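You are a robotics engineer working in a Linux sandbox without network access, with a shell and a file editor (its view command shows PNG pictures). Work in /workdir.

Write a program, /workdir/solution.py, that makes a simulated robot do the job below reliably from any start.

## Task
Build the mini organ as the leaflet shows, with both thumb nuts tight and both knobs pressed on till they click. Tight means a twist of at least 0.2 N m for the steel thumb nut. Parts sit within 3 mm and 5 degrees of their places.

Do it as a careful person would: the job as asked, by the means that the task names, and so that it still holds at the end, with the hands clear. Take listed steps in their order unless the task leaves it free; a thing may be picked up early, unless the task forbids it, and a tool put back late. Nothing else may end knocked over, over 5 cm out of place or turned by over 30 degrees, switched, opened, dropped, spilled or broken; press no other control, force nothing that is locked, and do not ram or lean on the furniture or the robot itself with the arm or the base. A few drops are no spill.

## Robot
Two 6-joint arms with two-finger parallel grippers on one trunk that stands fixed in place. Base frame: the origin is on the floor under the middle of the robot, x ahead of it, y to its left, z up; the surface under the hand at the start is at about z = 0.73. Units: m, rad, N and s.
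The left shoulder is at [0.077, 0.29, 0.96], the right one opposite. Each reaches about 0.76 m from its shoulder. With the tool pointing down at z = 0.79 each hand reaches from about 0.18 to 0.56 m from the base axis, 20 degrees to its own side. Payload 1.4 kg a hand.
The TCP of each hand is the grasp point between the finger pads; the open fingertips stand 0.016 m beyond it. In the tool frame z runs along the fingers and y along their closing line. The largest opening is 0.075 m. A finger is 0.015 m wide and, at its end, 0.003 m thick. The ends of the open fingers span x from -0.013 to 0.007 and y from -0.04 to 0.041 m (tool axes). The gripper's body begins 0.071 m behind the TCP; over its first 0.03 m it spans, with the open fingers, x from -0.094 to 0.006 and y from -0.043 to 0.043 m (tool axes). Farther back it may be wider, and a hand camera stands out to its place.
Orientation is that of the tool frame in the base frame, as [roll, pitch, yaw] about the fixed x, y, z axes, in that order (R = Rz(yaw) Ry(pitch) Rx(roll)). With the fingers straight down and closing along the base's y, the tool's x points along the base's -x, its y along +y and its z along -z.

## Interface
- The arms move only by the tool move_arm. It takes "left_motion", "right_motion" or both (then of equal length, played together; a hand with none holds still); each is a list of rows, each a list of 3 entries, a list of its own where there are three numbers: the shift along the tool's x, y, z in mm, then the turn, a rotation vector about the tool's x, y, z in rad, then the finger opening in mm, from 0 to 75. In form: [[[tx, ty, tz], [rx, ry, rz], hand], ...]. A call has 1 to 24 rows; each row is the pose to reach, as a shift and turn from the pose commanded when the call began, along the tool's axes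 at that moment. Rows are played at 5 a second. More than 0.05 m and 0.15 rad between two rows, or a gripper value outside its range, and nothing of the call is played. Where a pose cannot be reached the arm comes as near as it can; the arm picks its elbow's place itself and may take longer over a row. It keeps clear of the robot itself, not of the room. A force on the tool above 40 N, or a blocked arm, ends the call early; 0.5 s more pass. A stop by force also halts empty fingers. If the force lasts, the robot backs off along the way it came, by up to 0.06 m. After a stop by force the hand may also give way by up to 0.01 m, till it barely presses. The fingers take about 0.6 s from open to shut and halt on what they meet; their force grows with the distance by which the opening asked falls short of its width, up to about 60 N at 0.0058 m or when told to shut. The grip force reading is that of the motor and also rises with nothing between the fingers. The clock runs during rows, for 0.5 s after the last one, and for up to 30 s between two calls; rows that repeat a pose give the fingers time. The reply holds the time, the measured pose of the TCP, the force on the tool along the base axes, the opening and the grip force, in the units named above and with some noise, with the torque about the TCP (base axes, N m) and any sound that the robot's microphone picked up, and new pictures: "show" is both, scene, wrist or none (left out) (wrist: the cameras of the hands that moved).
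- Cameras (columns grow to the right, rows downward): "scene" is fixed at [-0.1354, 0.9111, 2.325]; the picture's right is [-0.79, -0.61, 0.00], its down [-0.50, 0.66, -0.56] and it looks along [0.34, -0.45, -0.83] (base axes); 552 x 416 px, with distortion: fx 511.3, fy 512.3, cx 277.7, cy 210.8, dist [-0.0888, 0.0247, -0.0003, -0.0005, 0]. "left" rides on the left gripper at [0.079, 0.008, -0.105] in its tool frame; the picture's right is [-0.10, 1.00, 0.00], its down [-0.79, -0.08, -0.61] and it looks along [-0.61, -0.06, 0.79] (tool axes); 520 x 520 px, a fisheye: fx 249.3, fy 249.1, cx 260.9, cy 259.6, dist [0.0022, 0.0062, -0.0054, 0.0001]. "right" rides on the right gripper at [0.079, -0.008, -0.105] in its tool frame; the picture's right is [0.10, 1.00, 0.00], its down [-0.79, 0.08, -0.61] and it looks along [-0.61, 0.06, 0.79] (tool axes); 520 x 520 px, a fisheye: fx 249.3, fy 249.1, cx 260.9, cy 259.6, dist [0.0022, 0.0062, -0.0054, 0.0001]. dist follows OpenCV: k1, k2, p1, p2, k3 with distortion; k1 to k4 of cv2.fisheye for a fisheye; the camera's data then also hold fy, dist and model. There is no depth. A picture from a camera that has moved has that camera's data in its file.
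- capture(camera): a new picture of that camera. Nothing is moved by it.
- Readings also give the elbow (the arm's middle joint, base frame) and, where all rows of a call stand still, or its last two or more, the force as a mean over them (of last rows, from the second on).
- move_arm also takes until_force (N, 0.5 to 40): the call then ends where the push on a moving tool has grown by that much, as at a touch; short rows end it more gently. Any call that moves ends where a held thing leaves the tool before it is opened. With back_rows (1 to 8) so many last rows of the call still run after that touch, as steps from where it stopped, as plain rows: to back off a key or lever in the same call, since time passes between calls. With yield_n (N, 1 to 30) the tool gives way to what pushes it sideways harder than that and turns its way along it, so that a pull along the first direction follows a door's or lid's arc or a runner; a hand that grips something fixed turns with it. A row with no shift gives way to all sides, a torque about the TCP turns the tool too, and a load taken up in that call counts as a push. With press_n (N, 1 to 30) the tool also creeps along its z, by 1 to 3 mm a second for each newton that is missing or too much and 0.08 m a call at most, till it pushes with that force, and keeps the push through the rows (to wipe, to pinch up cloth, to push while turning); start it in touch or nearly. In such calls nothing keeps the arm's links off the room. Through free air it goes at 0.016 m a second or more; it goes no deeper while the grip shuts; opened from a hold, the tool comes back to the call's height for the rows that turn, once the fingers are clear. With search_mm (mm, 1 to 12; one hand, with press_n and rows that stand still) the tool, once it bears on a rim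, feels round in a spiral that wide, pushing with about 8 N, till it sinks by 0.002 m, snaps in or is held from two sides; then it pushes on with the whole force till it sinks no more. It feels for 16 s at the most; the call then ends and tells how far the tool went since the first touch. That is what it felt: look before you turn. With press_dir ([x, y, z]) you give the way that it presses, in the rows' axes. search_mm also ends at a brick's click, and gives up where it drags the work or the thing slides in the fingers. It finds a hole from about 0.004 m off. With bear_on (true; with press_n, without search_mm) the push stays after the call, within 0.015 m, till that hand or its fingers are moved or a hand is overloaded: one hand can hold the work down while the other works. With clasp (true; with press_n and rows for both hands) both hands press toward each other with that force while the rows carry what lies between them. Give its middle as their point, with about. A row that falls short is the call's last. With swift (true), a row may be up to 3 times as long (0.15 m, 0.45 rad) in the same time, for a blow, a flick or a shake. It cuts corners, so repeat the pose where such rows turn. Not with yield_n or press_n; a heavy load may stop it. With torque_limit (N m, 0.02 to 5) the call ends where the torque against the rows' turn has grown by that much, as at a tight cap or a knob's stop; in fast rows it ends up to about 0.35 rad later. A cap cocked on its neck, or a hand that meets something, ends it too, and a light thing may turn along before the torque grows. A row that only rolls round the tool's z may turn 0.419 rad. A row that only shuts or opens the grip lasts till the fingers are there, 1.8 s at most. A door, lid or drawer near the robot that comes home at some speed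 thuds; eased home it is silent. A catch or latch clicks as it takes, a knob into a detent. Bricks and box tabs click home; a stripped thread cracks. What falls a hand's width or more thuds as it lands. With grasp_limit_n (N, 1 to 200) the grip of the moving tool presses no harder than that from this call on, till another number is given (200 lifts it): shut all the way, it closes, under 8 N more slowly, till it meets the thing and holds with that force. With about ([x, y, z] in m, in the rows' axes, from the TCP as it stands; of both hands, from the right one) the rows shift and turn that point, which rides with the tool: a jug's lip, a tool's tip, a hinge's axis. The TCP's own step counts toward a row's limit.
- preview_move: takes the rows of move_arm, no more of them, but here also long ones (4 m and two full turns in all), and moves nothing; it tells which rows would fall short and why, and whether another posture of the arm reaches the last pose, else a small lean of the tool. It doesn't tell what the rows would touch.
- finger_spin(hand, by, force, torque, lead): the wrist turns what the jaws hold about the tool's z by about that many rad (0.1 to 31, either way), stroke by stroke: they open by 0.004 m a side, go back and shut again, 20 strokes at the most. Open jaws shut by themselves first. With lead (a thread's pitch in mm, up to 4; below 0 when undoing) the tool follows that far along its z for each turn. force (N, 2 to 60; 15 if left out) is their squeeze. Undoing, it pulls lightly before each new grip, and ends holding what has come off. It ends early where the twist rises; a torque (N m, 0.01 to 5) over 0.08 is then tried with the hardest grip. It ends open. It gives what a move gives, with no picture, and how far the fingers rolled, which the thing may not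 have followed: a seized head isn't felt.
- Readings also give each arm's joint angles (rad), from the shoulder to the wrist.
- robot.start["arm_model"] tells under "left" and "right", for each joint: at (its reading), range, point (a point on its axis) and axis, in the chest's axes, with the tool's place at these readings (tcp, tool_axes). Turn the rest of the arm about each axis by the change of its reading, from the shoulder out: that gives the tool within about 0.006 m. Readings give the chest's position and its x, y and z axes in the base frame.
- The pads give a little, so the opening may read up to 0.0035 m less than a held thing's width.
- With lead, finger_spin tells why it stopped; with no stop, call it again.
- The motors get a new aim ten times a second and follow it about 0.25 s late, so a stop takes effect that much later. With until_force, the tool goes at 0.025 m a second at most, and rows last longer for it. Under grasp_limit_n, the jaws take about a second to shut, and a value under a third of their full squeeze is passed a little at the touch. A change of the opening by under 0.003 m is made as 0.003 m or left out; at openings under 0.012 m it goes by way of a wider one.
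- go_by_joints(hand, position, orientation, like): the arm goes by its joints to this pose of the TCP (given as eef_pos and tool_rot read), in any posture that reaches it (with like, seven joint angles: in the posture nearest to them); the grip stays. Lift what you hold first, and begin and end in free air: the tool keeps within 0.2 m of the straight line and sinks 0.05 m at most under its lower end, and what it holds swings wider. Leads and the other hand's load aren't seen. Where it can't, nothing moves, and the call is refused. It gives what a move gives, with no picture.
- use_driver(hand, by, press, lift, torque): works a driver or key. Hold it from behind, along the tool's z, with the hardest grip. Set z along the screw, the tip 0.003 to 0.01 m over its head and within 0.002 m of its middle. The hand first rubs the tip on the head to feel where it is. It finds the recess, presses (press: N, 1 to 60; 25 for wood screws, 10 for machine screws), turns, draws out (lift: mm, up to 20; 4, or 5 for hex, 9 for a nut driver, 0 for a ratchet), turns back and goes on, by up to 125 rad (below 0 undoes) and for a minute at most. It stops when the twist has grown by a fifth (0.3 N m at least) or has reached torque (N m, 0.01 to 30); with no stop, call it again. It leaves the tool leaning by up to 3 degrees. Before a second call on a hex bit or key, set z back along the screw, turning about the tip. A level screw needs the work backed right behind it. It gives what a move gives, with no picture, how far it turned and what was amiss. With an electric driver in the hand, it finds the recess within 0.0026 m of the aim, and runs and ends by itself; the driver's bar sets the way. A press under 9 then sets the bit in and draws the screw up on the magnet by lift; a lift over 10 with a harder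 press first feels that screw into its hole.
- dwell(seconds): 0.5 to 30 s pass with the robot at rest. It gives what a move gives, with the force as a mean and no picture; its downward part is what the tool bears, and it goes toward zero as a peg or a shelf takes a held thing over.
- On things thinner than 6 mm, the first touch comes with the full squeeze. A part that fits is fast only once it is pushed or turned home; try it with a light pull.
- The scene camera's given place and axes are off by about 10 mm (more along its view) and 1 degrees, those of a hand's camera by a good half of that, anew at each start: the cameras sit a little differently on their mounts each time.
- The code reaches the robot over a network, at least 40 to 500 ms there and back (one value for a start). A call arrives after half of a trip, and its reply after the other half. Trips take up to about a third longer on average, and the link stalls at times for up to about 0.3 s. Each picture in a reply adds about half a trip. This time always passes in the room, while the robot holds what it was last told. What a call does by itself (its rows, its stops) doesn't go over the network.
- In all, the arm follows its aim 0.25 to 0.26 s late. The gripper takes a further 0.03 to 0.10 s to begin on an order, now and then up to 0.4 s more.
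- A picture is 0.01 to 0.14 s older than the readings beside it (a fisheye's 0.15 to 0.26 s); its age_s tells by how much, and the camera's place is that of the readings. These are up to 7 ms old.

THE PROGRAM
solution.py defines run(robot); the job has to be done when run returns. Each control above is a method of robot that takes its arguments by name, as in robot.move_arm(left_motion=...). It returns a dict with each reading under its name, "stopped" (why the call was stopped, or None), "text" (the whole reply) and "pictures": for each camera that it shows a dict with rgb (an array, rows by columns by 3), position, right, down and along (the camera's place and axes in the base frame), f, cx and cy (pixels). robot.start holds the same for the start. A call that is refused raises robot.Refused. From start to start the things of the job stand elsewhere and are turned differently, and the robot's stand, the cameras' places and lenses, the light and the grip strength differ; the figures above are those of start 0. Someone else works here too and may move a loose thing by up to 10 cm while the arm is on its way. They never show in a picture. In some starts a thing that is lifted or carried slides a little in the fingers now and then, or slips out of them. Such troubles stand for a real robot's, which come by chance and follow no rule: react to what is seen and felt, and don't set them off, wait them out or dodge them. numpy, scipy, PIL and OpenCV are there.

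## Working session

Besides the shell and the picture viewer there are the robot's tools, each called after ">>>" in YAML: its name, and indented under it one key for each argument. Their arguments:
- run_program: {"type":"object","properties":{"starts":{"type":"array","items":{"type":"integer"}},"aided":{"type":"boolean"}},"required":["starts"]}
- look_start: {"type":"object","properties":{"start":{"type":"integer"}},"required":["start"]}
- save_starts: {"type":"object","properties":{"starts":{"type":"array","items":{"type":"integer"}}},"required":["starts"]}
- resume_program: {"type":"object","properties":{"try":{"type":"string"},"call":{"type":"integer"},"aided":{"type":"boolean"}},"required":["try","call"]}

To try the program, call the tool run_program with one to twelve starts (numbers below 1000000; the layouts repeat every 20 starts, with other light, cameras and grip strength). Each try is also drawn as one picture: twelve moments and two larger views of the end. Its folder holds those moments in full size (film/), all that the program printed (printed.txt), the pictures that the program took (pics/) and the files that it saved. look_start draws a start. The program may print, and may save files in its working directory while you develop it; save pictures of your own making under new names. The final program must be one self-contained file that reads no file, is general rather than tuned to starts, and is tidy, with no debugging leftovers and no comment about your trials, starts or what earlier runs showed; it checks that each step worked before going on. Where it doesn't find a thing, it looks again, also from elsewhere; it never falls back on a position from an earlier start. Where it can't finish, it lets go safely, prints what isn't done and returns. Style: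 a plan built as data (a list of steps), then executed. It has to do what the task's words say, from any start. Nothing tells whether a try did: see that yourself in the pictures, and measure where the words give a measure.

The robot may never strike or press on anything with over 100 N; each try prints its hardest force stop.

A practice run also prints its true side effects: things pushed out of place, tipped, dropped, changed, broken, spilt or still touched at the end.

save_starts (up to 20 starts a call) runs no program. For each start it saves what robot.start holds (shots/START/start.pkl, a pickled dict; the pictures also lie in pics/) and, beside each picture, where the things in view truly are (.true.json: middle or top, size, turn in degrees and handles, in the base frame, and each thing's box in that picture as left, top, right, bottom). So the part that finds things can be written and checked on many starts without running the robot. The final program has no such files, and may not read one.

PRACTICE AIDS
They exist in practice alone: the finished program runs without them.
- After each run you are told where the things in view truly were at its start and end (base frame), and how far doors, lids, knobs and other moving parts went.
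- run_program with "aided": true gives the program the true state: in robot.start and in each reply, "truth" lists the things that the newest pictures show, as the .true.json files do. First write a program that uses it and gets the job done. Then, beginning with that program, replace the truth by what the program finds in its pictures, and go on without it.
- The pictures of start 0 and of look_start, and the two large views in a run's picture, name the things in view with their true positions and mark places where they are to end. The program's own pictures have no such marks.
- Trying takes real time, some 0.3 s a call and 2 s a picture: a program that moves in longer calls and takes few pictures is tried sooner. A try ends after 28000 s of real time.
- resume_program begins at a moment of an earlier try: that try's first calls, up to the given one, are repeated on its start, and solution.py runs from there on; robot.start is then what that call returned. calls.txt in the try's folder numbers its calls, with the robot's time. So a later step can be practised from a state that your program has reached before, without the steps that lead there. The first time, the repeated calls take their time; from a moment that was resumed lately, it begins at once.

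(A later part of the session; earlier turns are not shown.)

```bash
cd /workdir; cat src/50_scene.py
```

```text
# ---------------------------------------------------------------- the scene

class Mat:
    """The outline of the mat, gathered from all pictures."""

    CELL, BORDER = 4., 37.

    def __init__(self):
        self.cells = np.dstack(np.meshgrid(np.arange(0, 900, self.CELL), np.arange(-800, 800, self.CELL), MAT_TOP))
        self.votes = np.zeros(self.cells.shape[:2])
        self.frame, self.half = shift(z=MAT_TOP), np.full(2, 1000.)

    def add(self, view, camera):
        points = apply(inverse(camera), self.cells)
        pixels = view.project(points)
        vote = view.read(view.chances['mat'], pixels) - view.read(view.chances['table'] + 0.2 * view.chances['pale'], pixels)
        steepness = (camera[2, 3] - MAT_TOP) / np.linalg.norm(points, axis=2)
        self.votes += (vote - 0.1) * view.holds(pixels) * (steepness - 0.45).clip(0) / (points ** 2).sum(2)
        solid = cv2.morphologyEx((self.votes > 0).astype(np.uint8), cv2.MORPH_OPEN, np.ones((3, 3), np.uint8))
        count, labels, stats, _ = cv2.connectedComponentsWithStats(solid)
        large = 1 + np.flatnonzero(stats[1:, cv2.CC_STAT_AREA] > 400)
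        if len(large):
            middle, size, angle = cv2.minAreaRect(self.cells[np.isin(labels, large), :2].astype(np.float32))
            self.frame, self.half = flat(*middle, MAT_TOP, angle * DEG), np.array(size) / 2

    def inside(self, points):
        """How far the points lie inside the outline."""
        return (self.half - abs(apply(inverse(self.frame), points)[..., :2])).min(-1)

    def nearest(self, place):
        """The point of the mat that is nearest to a place."""
        local = apply(inverse(self.frame), (*place[:2], MAT_TOP))[:2]
        return apply(self.frame, (*local.clip(-self.half, self.half), 0))

    def floor(self, points):
        return MAT_TOP - MAT_THICKNESS * (self.inside(points) < -2)

    def outward(self, point):
        """The direction from the point to the nearest edge."""
        local = apply(inverse(self.frame), point)[:2]
        axis = np.argmin(self.half - abs(local))
        return self.frame[:3, axis] * np.sign(local[axis])

    def supports(self, shape, frame):
        """Whether a thing can lie so: against the mat's edge, or level on the table, which goes on behind the mat."""
        middle = apply(frame, shape.middle)
        if abs(frame[2, :3]).max() < np.cos(4 * DEG):
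            return self.inside(apply(frame, shape.corners)).max() > -6
        return self.inside(middle) > -self.BORDER or self.outward(middle)[0] > 0.7

    def tour(self):
        """Places to look at, first along the edges at the sides, then along the others, then between them."""
        places = apply(self.frame, list(itertools.product(*(np.linspace(-h, h, 1 + round(h / 85)) for h in self.half - 25), [0])))
        return sorted(places, key=lambda place: (-round(abs(place[1] - self.frame[1, 3]) / (1.7 * self.half.max())),
                                                 self.inside(place) > 50, place[1] < 0))


class Scene:
    """The things that have been found, kept up to date from the pictures."""

    FLAT = spread((4, 4, 0.3), (0.3, 0.3, 4))

    def __init__(self, belief):
        self.belief, self.mat, self.things = belief, Mat(), []
        self.last_loss, self.surveyed = None, False

    @property
    def case(self):
        return next((thing for thing in self.things if thing.kind == 'case'), None)

    def loose(self, part=None):
        return [thing for thing in self.things if not thing.parent and thing.kind != 'case' and part in (None, thing.part)]

    def surplus(self, part):
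        return sum(thing.part == part for thing in self.things) - PARTS[part]

    def missing(self):
        """The patches of the parts of which fewer have been found than the job has."""
        return [patch for patch in PATCHES[1:] if sum(map(self.surplus, patch.kinds)) < 0]

    def forget(self, thing):
        self.last_loss = thing.pose[:3, 3] if thing.sure else self.last_loss
        self.things.remove(thing)
        self.belief.dismiss(thing)

    def restings(self, kind, frame):
        """The ways in which a thing may lie near a level frame: (pose, its deviations)."""
        shape, place = SHAPES[kind], frame[:3, 3]
        along = np.eye(3)[0 if PART_OF[kind] in KEYS else 1]
        inside = 99 if kind == 'case' else self.mat.inside(place)
        edge = np.cross(UP, self.mat.outward(place))
        turns = 1 if kind in ('case', 'strip', 'board', *STANDING_ROUND) else 10 if PART_OF[kind] in ROUND else 2
        tips = np.array([] if inside > 8 else [0] * int(inside > -Mat.BORDER - 8) if kind in TOPPLED else [0, 5, 25, 45])
        level = self.FLAT * ((2.5, 2.5, 1, 1, 1, 1) if kind == 'case' else (1, 1, 1, 1, 1, 3) if turns > 2 else 1)

        def lowered(axes, floor):
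            middle = axes @ shape.middle
            return pose((place[0] - middle[0], place[1] - middle[1], floor - (shape.corners @ axes[2]).min()), axes)

        for yaw in np.arange(turns) * 2 * np.pi / turns:
            axes = frame[:3, :3] @ rot(yaw * UP)
            if inside > -6:
                yield lowered(axes, MAT_TOP), level
            for angle in tips * DEG:
                tipped = lowered(rot(edge * angle) @ axes, MAT_TOP - MAT_THICKNESS)
                points = apply(tipped, np.vstack([shape.points, shape.corners]))
                overlap = self.mat.inside(points[points[:, 2] < MAT_TOP]).max()
                if angle == 0 and overlap < 6 and self.mat.supports(shape, shift(*-10 * self.mat.outward(place)) @ tipped):
                    yield tipped, level
                elif angle > 0 and abs(overlap) < 4 + 3 / angle and kind in ROUND:
                    yield tipped, spread(3, (10, 10, 1))
                elif angle > 0 and abs(overlap) < 4 + 3 / angle and abs(tipped[2, :3] @ along) < 0.2:
                    yield tipped, spread(3, 3 + 6 * along)


Sighting = namedtuple('Sighting', 'score kind resting deviations match')


class Look:
    """All that is learnt from one picture."""

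    NOISE = np.diag(spread(0.2, 0.1) ** 2)
    # How far a held thing may creep in the fingers from one picture to the next.
    CREEP = {**dict.fromkeys(PARTS, spread((0.35, 0.35, 0.5), 0.5)), **dict.fromkeys(ROUND, spread((0.15, 0.15, 0.6), 0.3)),
             'black key': spread((0.05, 0.05, 0.3), 0.05)}

    def __init__(self, scene, hand, picture):
        self.scene, self.belief, self.hand = scene, scene.belief, hand
        self.view = View(picture, hand.balance, hand.camera)
        self.fingers = finger_shape(round(hand.gap), hand.side)
        self.matches, self.found = {}, set()

    def covers(self, but):
        back = inverse(self.hand.camera)
        return [(self.fingers, inverse(self.hand.mount))] + [
            (thing.shape, back @ thing.pose) for thing in self.scene.things if thing is not but]

    def noise(self, thing):
        """The covariance of a match's own error. Small round things, and dark ones in the dark fingers, are hard to place."""
        if thing.part not in ROUND and (thing.kind, thing.parent) != ('black key', self.hand):
            return self.NOISE
        along, across, tilt = (8, 0, 4) if thing.part in ROUND else (8, 0.7, 2)
        top = shift(z=12)
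        sight = np.r_[along * unit((inverse(thing.pose @ top) @ self.hand.camera)[:3, 3]), 0, 0, 0]
        return self.NOISE + carrier(top) @ (np.outer(sight, sight) + np.diag(spread(across, tilt) ** 2)) @ carrier(top).T

    def match(self, shape, frame, sway, noise, covers):
        link = carrier(inverse(frame)) @ (sway - self.hand.camera_sway())
        doubt = link @ self.belief.doubt @ link.T + noise
        if shape is SHAPES['case']:
            doubt = 2 * doubt + np.diag(doubt.diagonal())
        return Match(self.view, shape, inverse(self.hand.camera) @ frame, doubt, covers).fit(), link

    def follow_fingers(self):
        match, link = self.match(self.fingers, self.hand.pose, self.hand.sway(), np.diag(spread(0.5, 0.5) ** 2), [])
        if match.edges > 0.45 and match.paint > 0.75 and match.clear > 0.6:
            self.belief.learn(link, match, np.diag(spread(0.7, 0.7) ** 2))
            self.hand.finger_views += 1

    @staticmethod
    def believable(kind, match, expected=False):
        """Whether a match is good enough. For a thing that is expected there, good edges make up for doubtful paint."""
        least = {'black key': (0.35, 0.55), 'board': (0.42, 0.35), 'case': (0.45, 0.45),
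                 'nut': (0.55, 0.35), 'nut upside down': (0.55, 0.35), 'nut on its side': (0.45, 0.4)}
        edges, paint = least.get(kind, (0.5, 0.5))
        paint -= expected * np.clip(match.edges - 0.5, 0, paint / 2)
        return match.visible and match.edges > edges and match.paint > paint and match.surprise < 5

    def follow(self, thing, slips=(spread((5, 5, 0.3), (0.3, 0.3, 4)),), bearer=None):
        """Looks for a thing where it is expected, then as if it or its bearer had slipped. None if it is out of sight."""
        covers, noise = self.covers(thing), self.noise(thing)
        least = 0.15 if self.scene.case in (thing, thing.parent) else 0.3
        for slip in (np.zeros(6), *slips):
            match, link = self.match(thing.shape, thing.pose, thing.sway(), noise + np.diag(slip ** 2), covers)
            if not slip.any() and (not match.visible or match.shown < least):
                return None
            self.matches.setdefault(thing, match)
            if self.believable(thing.kind, match, not slip.any()) and (match.shown > 1.5 * least or not slip.any()):
                self.belief.loosen(bearer or thing, 3 * slip)
                self.belief.learn(link, match, noise)
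                self.matches[thing] = match
                self.found.add(thing)
                thing.seen_from.append(self.hand.camera[:3, 3])
                return True
        return False

    def follow_all(self, target):
        """Follows the case or its cover, the target and what is held or lies near, and forgets what is plainly gone."""
        eye, case = self.hand.camera[:3, 3], self.scene.case
        if case:
            covers = [thing for thing in self.scene.things if thing.parent is case and thing.kind == 'cover' and thing is not target]
            self.follow(covers[0] if covers else case, bearer=case)
        for thing in self.scene.things:
            if thing.parent is self.hand and thing.kind in PARTS:
                self.belief.loosen(thing, self.CREEP[thing.kind])
                self.follow(thing, (spread((1.5, 1.5, 3), 3), spread(5, 8)))
        for thing in sorted(self.scene.loose(), key=lambda thing: length(thing.pose[:3, 3] - eye)):
            sight = eye - thing.pose[:3, 3]
            if thing in self.scene.things and (thing is target or length(sight) < 420 and unit(sight)[2] > 0.5):
                found = self.follow(thing)
                if found:
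                    self.check_ends(thing)
                    self.reconsider(thing)
                elif found is False and self.is_gone(thing):
                    self.scene.forget(thing)
        if target and target.parent is case:
            self.follow(target, (spread(3, 3),))

    def is_gone(self, thing):
        """Whether a thing that has not been found should have been, and no stranger of its paint is in front of it."""
        match = self.matches[thing]
        return match.shown > 0.8 and match.detail > 0.6 * thing.best_view and match.clear > 0.3

    def sighting(self, kind, resting, deviations, covers):
        """How well a thing that lies so explains the picture, or None if it is not convincing."""
        match = self.match(SHAPES[kind], resting, 0, np.diag(deviations ** 2), covers)[0]
        if not self.believable(kind, match) or match.clear < 0.6:
            return None
        on_mat = kind == 'case' or self.scene.mat.inside(resting[:3, 3]) > 0
        if not on_mat and PART_OF[kind] in KEYS and match.ends < 0.35 or kind in ('nut', *UPTURNED.values()) and match.holes < 0.3:
            return None
        if not on_mat and (match.ground() < 0.3 or not self.scene.mat.supports(SHAPES[kind], self.hand.camera @ match.pose)):
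            return None
        score = match.score - 0.07 * lean(resting) - 0.04 * (kind in UPTURNED.values())
        if kind in TOPPLED and not on_mat:
            score += 0.12 * self.scene.mat.outward(resting[:3, 3]) @ (resting @ TOPPLED[kind].frame)[:3, 2]
        return Sighting(score, kind, resting, deviations, match) if score > ({'black key': 1.28, 'nut on its side': 1.36}.get(kind, 1.45) if on_mat else 1.45) else None

    def identify(self, parts, frames, but=None):
        """The best of all parts and ways to lie at the frames, if any. Toppled ones are tried where there is cause."""
        covers, found = self.covers(but), []
        lacking = sum(thing.sure and thing.part in parts for thing in self.scene.things) < sum(PARTS[part] for part in parts)
        standing = [*parts, *(UPTURNED[part] for part in parts if part in ROUND and self.scene.surveyed)]
        for kinds in (standing, [kind for kind in TOPPLED if TOPPLED[kind].turned in parts]):
            found += filter(None, (self.sighting(kind, resting, deviations, covers)
                                   for kind in kinds for frame in frames for resting, deviations in self.scene.restings(kind, frame)
                                   if unit(self.hand.camera[:3, 3] - resting[:3, 3]) @ resting[:3, 2] > 0.4))
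            if any(sighting.score > 1.7 for sighting in found) or not (self.scene.surveyed and (but or found or lacking)):
                break
        return max(found, key=lambda sighting: sighting.score, default=None)

    def unexplained(self):
        """A mask of the pixels that show neither the robot nor a thing already found."""
        mask = self.view.open.copy()
        for shape, frame in self.covers(None):
            points = apply(frame, shape.points)
            pixels = self.view.project(points).round().astype(np.int32)
            for number in np.unique(shape.owner[points[:, 2] > 0]):
                outline = cv2.convexHull(pixels[(shape.owner == number) & (points[:, 2] > 0)])
                cv2.fillConvexPoly(mask, outline, 0)
        return cv2.erode(mask, np.ones((3, 3), np.uint8))

    def patches(self, patch):
        """Level frames at which a patch of a paint lies, the likeliest first."""
        free = self.unexplained()
        _, paint, heights, xs, ys, margin, ground = patch
        cell, size = 2., 400
        corner = self.hand.camera[:2, 3] + 80 * self.hand.camera[:2, 2] - cell * size / 2
        cells = np.dstack(np.meshgrid(*(corner[:, None] + cell * np.arange(size)), MAT_TOP)).astype(np.float32)
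        tables = [cv2.resize(self.view.project(apply(inverse(self.hand.camera), cells[2::5, 2::5] + height * UP)), (size, size))
                  for height in heights]
        seen = np.min([self.view.read(free, pixels) for pixels in tables], axis=0)
        seen *= unit(self.hand.camera[:3, 3] - cells)[..., 2] > 0.55
        painted = np.min([self.view.read(self.view.chances[paint], pixels) for pixels in tables], axis=0) * seen
        half = np.array([np.ptp(xs), np.ptp(ys)]) / 2
        stride = int(np.clip(half.min() / 8, 1, 4))
        spots = np.argwhere(cv2.blur(painted, (int(half.min()) * 2 - 3,) * 2)[::stride, ::stride] > 0.25) * stride
        spots = spots[self.scene.mat.inside(cells[tuple(spots.T)]) > -110].reshape(-1, 2)
        if not len(spots):
            return
        filled = np.array(list(itertools.product(*(np.linspace(-h, h, int(np.clip(h / 5, 3, 14))) for h in half))))
        rim = np.array([p for p in itertools.product(*(np.linspace(-h, h, int(np.clip(h / 8, 3, 10))) for h in half + margin))
                        if (abs(np.array(p)) > half + margin - 0.1).sum() == 1])
        yaws = np.arange(0, np.pi, max(5 * DEG, 8 / half.max()))
        ends = abs(rim[:, half.argmax()]) > half.max()

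        def mean_at(image, points, yaw):
            steps = np.round(points @ rot(yaw * UP)[:2, :2].T / cell).astype(int) @ (1, size)
            return image.take(steps[:, None] + spots @ (size, 1), mode='clip').mean(0)

        guessed = painted + 0.3 * (1 - seen)
        scores = np.array([mean_at(guessed, filled, yaw) - 0.8 * mean_at(painted, rim[~ends], yaw)
                           - 0.2 * mean_at(painted, rim[ends], yaw) for yaw in yaws])
        yaws, scores, places = yaws[scores.argmax(0)], scores.max(0), cells[tuple(spots.T)]
        for _ in range(25):
            best = scores.argmax()
            if scores[best] < (0.3 if paint == 'green' else 0.45):
                return
            frame = flat(*places[best], yaws[best])
            around = self.view.project(apply(inverse(self.hand.camera) @ frame, np.c_[rim, np.full(len(rim), heights[-1])]))[None]
            open_to_view = self.view.read(free, around)
            needed = ground * open_to_view.sum() * (0.5 if -Mat.BORDER < self.scene.mat.inside(places[best]) < 0 else 1)
            if (self.view.read(self.view.chances['ground'], around) * open_to_view).sum() >= needed:
                yield frame
            scores[(abs(apply(inverse(frame), places)[:, :2]) < half + margin + 3).all(1)] = 0

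    def gaps_in_border(self):
        """The middles and lengths of the stretches where something unknown hides the table next to the mat."""
        mat, free = self.scene.mat, self.unexplained()
        for side in range(4):
            edge = mat.frame @ turn(z=side * np.pi / 2) @ shift(y=mat.half[1 - side % 2])
            along = np.arange(-mat.half[side % 2] - 8, mat.half[side % 2] + 9, 2.)
            points = apply(edge, np.outer(along, (1, 0, 0)) + (0, 5, -2))
            pixels = self.view.project(apply(inverse(self.hand.camera), points))[None]
            seen = (self.view.read(free, pixels)[0] > 0.5) & (unit(self.hand.camera[:3, 3] - points)[:, 2] > 0.6)
            hidden = seen & (self.view.read(self.view.chances['grey'], pixels)[0] > 0.4)
            for first, last in np.flatnonzero(np.diff(np.r_[0, hidden, 0])).reshape(-1, 2):
                yield edge @ shift(along[first:last].mean()), 2. * (last - first)

    def discover(self, patches):
        """Adds the things that the picture shows and that are not yet known."""
        for patch in patches:
            for frame in self.patches(patch):
                self.consider(patch.kinds, [frame])
        for frame, extent in list(self.gaps_in_border()):
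            for patch in patches:
                if patch.paint in ('pale', 'black') and abs(extent - np.ptp(patch.xs) - 12) < 0.3 * np.ptp(patch.xs) + 11:
                    self.consider(patch.kinds, [frame @ shift(y=out) for out in (3, 12, 21)])

    def discover_case(self):
        for frame in itertools.islice(self.patches(PATCHES[0]), 1):
            frames = [frame @ turn(z=yaw * DEG) @ shift(-np.mean(PATCHES[0].xs)) for yaw in range(0, 360, 15)]
            self.consider(('case',), frames)

    def consider(self, kinds, frames):
        sighting = self.identify(kinds, frames)
        if sighting and sighting.match.shown > (0.5 if kinds == ('case',) else 0.7) and self.has_room(sighting):
            self.adopt(sighting)

    def has_room(self, sighting):
        points = apply(self.hand.camera @ sighting.match.pose, SHAPES[sighting.kind].points)
        return all((thing.shape.bounds.distance(apply(inverse(thing.pose), points)) < 0.5).mean() < 0.2 for thing in self.scene.things)

    def adopt(self, sighting, seen_from=()):
        free = np.where(sighting.deviations > spread(1, 1), spread(100, 30), sighting.deviations)
        thing = Thing(self.belief, sighting.kind, sighting.resting, free)
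        self.belief.learn(carrier(inverse(thing.pose)) @ (thing.sway() - self.hand.camera_sway()), sighting.match, self.NOISE)
        for other in self.scene.loose():
            if thing.shape.bounds.distance(apply(inverse(thing.pose) @ other.pose, [other.shape.middle])) < 0:
                self.scene.forget(other)
        self.scene.things.append(thing)
        self.matches[thing] = sighting.match
        thing.best_view, thing.seen_from = self.telling(thing.kind, sighting.match), [*seen_from, self.hand.camera[:3, 3]]

    def check_ends(self, thing):
        """Moves a long thing along its length, if it fits clearly better there."""
        slide = np.zeros(3) if thing.part in ROUND else self.matches[thing].slide()
        sighting = slide.any() and self.sighting(thing.kind, thing.pose @ shift(*slide), Scene.FLAT / 2, self.covers(thing))
        if sighting and sighting.match.score > self.matches[thing].score + 0.12:
            thing.correct(np.r_[slide, 0, 0, 0])
            self.belief.loosen(thing, Scene.FLAT)
            self.follow(thing)

    @staticmethod
    def telling(kind, match):
        """How well a view shows which way round a thing lies. Of a round one on its side, only the faces tell that."""
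        lying = PART_OF[kind] in ROUND and kind not in STANDING_ROUND
        return match.detail * (np.clip(4 * abs(unit(match.eye)[1]) - 0.6, 0, 1.2) if lying else 1)

    def reconsider(self, thing):
        """Decides anew what a thing is and which way round it lies, if this is the best view of it so far."""
        match = self.matches[thing]
        if self.telling(thing.kind, match) > 1.15 * thing.best_view and match.shown > 0.85:
            thing.best_view = self.telling(thing.kind, match)
            level = flat(*apply(thing.pose, thing.shape.middle)[:2], MAT_TOP, heading(thing.pose))
            sighting = self.identify(look_alikes(thing.part), [level], thing)
            if sighting and (sighting.kind != thing.kind or length(offset(thing.pose, sighting.resting)[3:]) > 1):
                self.scene.forget(thing)
                self.found.discard(thing)
                self.adopt(sighting, thing.seen_from)
```

```bash
cd /workdir; cp -r src src_018; cat src/00_head.py src/20_things.py; cat dev/t42.py dev/t43.py dev/ed.py
```

```text
"""Builds the mini organ with two arms, guided by the cameras on the hands.

All lengths are millimetres and all angles radians. The frame of the case, which every fitted part
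shares, has x away from the player, y to the left and z up.
"""
import itertools
from collections import Counter, namedtuple
from functools import lru_cache, partial

import cv2
import numpy as np
from scipy.linalg import block_diag
from scipy.spatial import ConvexHull
from scipy.spatial.transform import Rotation

# ---------------------------------------------------------------- the things of the job

MAT_TOP, MAT_THICKNESS = 738., 8.
CHEST_FRONT, CHEST_SIDE, CHEST_BOTTOM, CHEST_TOP = 160., 430., 800., 860.
FINGER_TIP = 16.
KEY_PITCH = 23.5
WHITE_PLACES = [82.25 - KEY_PITCH * number for number in range(8)]
BLACK_PLACES = [70.5, 47., 0., -23.5, -47.]
STUD_X, STUD_Y = 61.2, 106.
SHAFT_X, SHAFT_Y = 72., 35.

# How far the tail of each white key is cut back on the left and on the right.
TAIL_CUTS = {'C/F key': (0, 5.7), 'D/G/A key': (5.7, 5.7), 'E/B key': (5.7, 0), 'high C key': (0, 0)}


def case_shape():
    across = (-94.5, 94.5)
    solids = [box((-92, 92), across, (4.5, 12), 'orange'), box((37, 51), across, (12, 20), 'felt'),
              box((-92, -86), across, (12, 24), 'red'), box((86, 92), across, (12, 42.6), None),
              box((-70, 70), (-90, 90), (0, 4.5), None, False)]
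    for side in (1, -1):
        cheek = (side * 94.5, side * 117.7)
        solids += [box((31, 92), cheek, (4.5, 42.8), 'brown'), box((-91.8, 31), cheek, (4.5, 34.5), 'brown'),
                   post(STUD_X, side * STUD_Y, [(42.8, 2.8), (62, 2.8)], None, 8),
                   post(SHAFT_X, side * 66, [(12, 5), (15, 5)], None, 8)]
        solids += [box((x - 1.5, x + 1.5), (side * 70.4, side * 94.5), (12, 15), None) for x in (-38.3, -19.7)]
    return Shape(solids, 4.)


def pin_rows():
    return [box((x - 1.7, x + 1.7), ys, (12, top), None) for x, ys, top in ((44, (-84, 84), 41), (-10, (-49, 72), 30), (-66, (-84, 84), 30))]


def white_key_shape(left, right):
    return Shape([box((-70, -25.2), (-11.15, 11.15), (0, 16), 'white'),
                  box((-25.2, 70), (right - 11.15, 11.15 - left), (0, 16), 'white'), hole(58.1, 0, 16, 2.05)])


def black_key_shape():
    cap = [(x, y, z) for x, z in ((-46.5, 16), (20.5, 16), (-41.1, 26.8), (20.5, 26.8)) for y in (5.1, -5.1)]
    return Shape([box((-46.5, 46.5), (-5.1, 5.1), (0, 16), 'black'), Solid(cap, 'black'), hole(34.7, 0, 16, 2)], 2.)


def board_shape():
    solids = [box((-11, 11), (-75, 75), (0, 1.3), 'green'), box((-6.8, 6.8), (-11.9, 11.9), (1.3, 14), 'black')]
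    for y in (SHAFT_Y, -SHAFT_Y):
        solids += [box((-8, 8), (y - 8, y + 8), (1.3, 23), None), post(0, y, [(23, 2.9), (49.5, 2.9)], None, 8)]
    return Shape(solids)


def cover_shape():
    holes = [hole(x, side * y, 12, radius) for x, y, radius in ((0, STUD_Y, 3.3), (11, SHAFT_Y, 4.1)) for side in (1, -1)]
    return Shape([box((-29.2, 29.3), (-117.8, 117.8), (0, 12), 'red')] + holes, 4.)


def nut_shape():
    """Only its top is traced, since its flanks mirror whatever lies around."""
    return Shape([post(0, 0, [(0, 6), (3, 6)], None, 8, False), post(0, 0, [(3, 12), (13.95, 12)], None, 16, False),
                  post(0, 0, [(13.95, 12.1), (14, 12.1)], 'grey', 32), hole(0, 0, 14, 3.05)])


def finger_solids(gap, tip):
    """Both fingers in the tool's frame, from levels of z, the range of x and the range of y beyond the gap."""
    levels = ((tip, 6.5, -5.6, -0.1, 2.65), (-12.5, 6, -28.4, 0.7, 7.4), (-53, 6.1, -66.4, 3.45, 23.8), (-62.3, 6.1, -66.4, 3.45, 23.8))
    return [Solid([(x, sign * (gap / 2 + y), level[0]) for level in pair for x in level[1:3] for y in level[3:]], 'finger')
            for sign in (1, -1) for pair in zip(levels, levels[1:])]


@lru_cache(maxsize=None)
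def finger_shape(gap, side):
    """What a hand's camera sees of that hand: the fingers and the rack that drives one of them."""
    return Shape(finger_solids(gap, 13) + [box((-30, 6.1), (side * (gap / 2 - 33.5), side * (gap / 2 + 24)), (-74, -63), None, False),
                                           box((-70, -22), (-46, 46), (-103, -63), None, False)], 2.)


@lru_cache(maxsize=None)
def gripper_shape(gap):
    """All of a hand that could run into something."""
    heels = Solid([(x, side * (gap / 2 + y), z) for x, y, z in ((-44, 10, -28), (-44, 24, -63), (-95, 24, -63)) for side in (1, -1)], None)
    body, camera = box((-95, 7), (-50, 50), (-150, -63), None), box((58, 100), (-28, 28), (-128, -88), None)
    return Shape(finger_solids(gap, FINGER_TIP) + [heels, body, camera], 4.)


SHAPES = {
    'case': case_shape(),
    'board': board_shape(),
    'strip': Shape([box((-6.9, 6.9), (-92.5, 92.5), (0, 6), 'blue')]),
    **{kind: white_key_shape(*cuts) for kind, cuts in TAIL_CUTS.items()},
    'black key': black_key_shape(),
    'cover': cover_shape(),
    'nut': nut_shape(),
    'knob': Shape([post(0, 0, [(0, 10.75), (15.8, 10.75)], 'white', 32), post(0, 0, [(15.4, 7.7), (15.81, 7.7)], 'grey')]),
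}
WHITE_KEYS = tuple(TAIL_CUTS)
KEYS = (*WHITE_KEYS, 'black key')
ROUND = ('nut', 'knob')


def toppled_frame(part, down):
    """The pose of a part that lies on the side that faces one way, in a level frame under it."""
    corners, weight = SHAPES[part].corners, np.array([0, 0, 8.])
    planes = ConvexHull(corners).equations
    side = planes[np.argmin(planes[:, :3] @ down / (planes[:, :3] @ weight + planes[:, 3])), :3] if part in KEYS else down
    axes = turn(*unit(np.cross(UP, side)) * np.arccos(-side[2]))
    axes = turn(z=-heading(axes)) @ axes
    return shift(*-apply(axes, weight)[:2], -apply(axes, corners)[:, 2].min()) @ axes


def crest(radius, heights, paint):
    """The part of a lying steel cylinder that faces up, and so does not mirror the ground."""
    return Solid([(radius * np.sin(angle), radius * np.cos(angle), z) for angle in np.linspace(-1.1, 1.1, 7) for z in heights], paint)


def toppled_solids(part):
    """A part as it shows on its side: the underside is in sight, and the faces of round parts lie in shade."""
    if part == 'nut':
        return [post(0, 0, [(0, 5.6), (3, 5.6)], None, 8, False), post(0, 0, [(2.8, 11.7), (14.2, 11.7)], None, 16, False),
                hole(0, 0, 0, 3), hole(0, 0, 14.2, 3), crest(12.2, (3, 14), 'ribbed'), crest(6.1, (0.2, 3), 'grey')]
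    if part == 'knob':
        return [post(0, 0, [(0.05, 10.75), (15.75, 10.75)], 'white', 32), post(0, 0, [(0, 10.6), (15.8, 10.6)], None, 16, False), hole(0, 0, 0, 3)]
    return SHAPES[part].solids + [hole(x, 0, 0, 2) for x in ((58.1, -51.9) if part in WHITE_KEYS else (34.7, -19.3))]


def upturned_solids(part):
    """A round part as it shows when it stands upside down."""
    if part == 'knob':
        return [post(0, 0, [(0, 10.75), (15.8, 10.75)], 'white', 32), hole(0, 0, 15.8, 3.05)]
    return [post(0, 0, [(0, 12), (10.95, 12)], None, 16, False), post(0, 0, [(10.95, 12.1), (11, 12.1)], 'grey', 32),
            post(0, 0, [(11, 6), (14, 6)], 'grey', 16, False), hole(0, 0, 14, 3.05)]


# A part that lies on its side or upside down is a kind of thing of its own, which one turn makes another kind.
Toppled = namedtuple('Toppled', 'part frame turned')
TOPPLED = {f'{part} on its {name}': Toppled(part, toppled_frame(part, np.array([0, way, 0])), part)
           for parts, name, way in ((KEYS, 'left side', 1), (KEYS, 'right side', -1), (ROUND, 'side', -1)) for part in parts}
SHAPES.update({kind: Shape([solid.moved(frame) for solid in toppled_solids(part)], 1.5 if part in ROUND else 3.)
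               for kind, (part, frame, _) in TOPPLED.items()})
UPTURNED = {part: f'{part} upside down' for part in ROUND}
STANDING_ROUND = (*ROUND, *UPTURNED.values())
TOPPLED.update({kind: Toppled(part, shift(z=SHAPES[part].high[2]) @ turn(np.pi), f'{part} on its side') for part, kind in UPTURNED.items()})
SHAPES.update({kind: Shape(upturned_solids(part)) for part, kind in UPTURNED.items()})
PART_OF = {kind: TOPPLED[kind].part if kind in TOPPLED else kind for kind in SHAPES}
OBSTACLES = {**SHAPES, 'case': Shape(SHAPES['case'].solids + pin_rows(), 4.)}

PARTS = Counter({'board': 1, 'strip': 1, 'C/F key': 2, 'D/G/A key': 3, 'E/B key': 2, 'high C key': 1, 'black key': 5,
                 'cover': 1, 'nut': 2, 'knob': 2})

# How things are first noticed: the kinds that look alike, a paint, the heights at which it shows, the x and y
# ranges that it fills, how far outside of these the ground should show, and how much of it.
Patch = namedtuple('Patch', 'kinds paint heights xs ys margin ground')
PATCHES = [
    Patch(('case',), 'orange', (12,), (-84, 35), (-92, 92), 35, 0),
    Patch(('cover',), 'red', (2, 12), (-28, 28), (-116, 116), 8, 0.4),
    Patch(WHITE_KEYS, 'pale', (5, 16), (-68, 68), (-4, 4), 13, 0.55),
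    Patch(('strip',), 'blue', (6,), (-5, 5), (-90, 90), 9, 0.5),
    Patch(('board',), 'green', (1,), (-9, 9), (-73, 73), 7, 0.4),
    Patch(('black key',), 'black', (22,), (-44, 44), (-3, 3), 10, 0.5),
    Patch(('black key',), 'black', (8,), (-44, 44), (-9, 9), 10, 0.5),
    Patch(ROUND, 'pale', (12,), (-6, 6), (-6, 6), 12, 0.65),
    Patch(ROUND, 'ribbed', (21,), (-7, 7), (-3, 3), 13, 0.8),
]


def look_alikes(part):
    return next(patch.kinds for patch in PATCHES if part in patch.kinds)


"""t42.py run snap lo,hi part : per picture, would the missing part be discovered?"""
from core import *
exec(open('rec.py').read().split('class _P')[1].join(['import pickle as _pk\nclass _P','']).split('def snap')[0])
run=sys.argv[1].replace('.','_start');w=unsnap('/workdir/runs/%s/snap_%04d.pkl'%(run,int(sys.argv[2])),None)[0];hi=int(sys.argv[3]);part=sys.argv[4]
for c in Replay(run).calls[int(sys.argv[2])+1:hi]:
    if c[2]!='move_arm': continue
    d=undo(c[4]);a=w.arms['right_motion' in c[3]];a.take_reply(d)
    if not d['pictures']: continue
    if len(sys.argv)<6: [w.scene.forget(t) for t in w.scene.loose(part)]
    before=list(w.scene.things);t0=time.time();k=w.look(a,search=True)
    print(c[1],'%.1fs'%(time.time()-t0),[(t.kind,t.pose[:2,3].round().tolist(),round(heading(t.pose)/DEG),round(k.matches[t].score,2) if t in k.matches else None) for t in w.scene.loose() if t not in before or t.part==part])
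from core import *
exec(open('rec.py').read().split('class _P')[1].join(['import pickle as _pk\nclass _P','']).split('def snap')[0])
run='017_start87';w=unsnap('/workdir/runs/%s/snap_%04d.pkl'%(run,361),None)[0];P=np.array([333,132,738])
for c in Replay(run).calls[362:397]:
    if c[2]!='move_arm': continue
    d=undo(c[4]);a=w.arms['right_motion' in c[3]];a.take_reply(d)
    if c[1] not in (364,384,385,396): continue
    k=Look(w.scene,a,a.picture());k.follow_all(None)
    u=k.view.project(apply(inverse(a.camera),P+(0,0,20)));print(c[1],u,k.unexplained()[int(u[1]),int(u[0])],[(t.kind,t.pose[:2,3].round().tolist()) for t in w.scene.loose()], w.scene.case.pose[:2,3])
    for p in PATCHES[-2:]:
        for f in k.patches(p):
            if length(f[:3,3]-P)<30:
                print('  ',p.paint,f[:2,3],heading(f)/DEG)
                for r,dv in w.scene.restings('nut on its side',f):
                    m=k.match(SHAPES['nut on its side'],r,0,np.diag(dv**2),k.covers(None))[0]
                    if m.score>1.2: print('     e%.2f p%.2f c%.2f h%.2f s%.1f shown %.2f'%(m.edges,m.paint,m.clear,m.holes,m.surprise,m.shown),round(m.score,2),round(heading(r)/DEG))
def sub(f,a,b,n=1):
    import glob
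    f=glob.glob('/workdir/src/%s*.py'%f)[0] if '/' not in f else f
    s=open(f).read(); assert s.count(a)==n,(f,a,s.count(a)); open(f,'w').write(s.replace(a,b))
def between(f,a,b,new):
    import glob
    f=glob.glob('/workdir/src/%s*.py'%f)[0] if '/' not in f else f
    s=open(f).read(); assert s.count(a)==1,(f,a,s.count(a)); i=s.index(a); j=s.index(b,i+1) if b else len(s); open(f,'w').write(s[:i]+new+s[j:])
```

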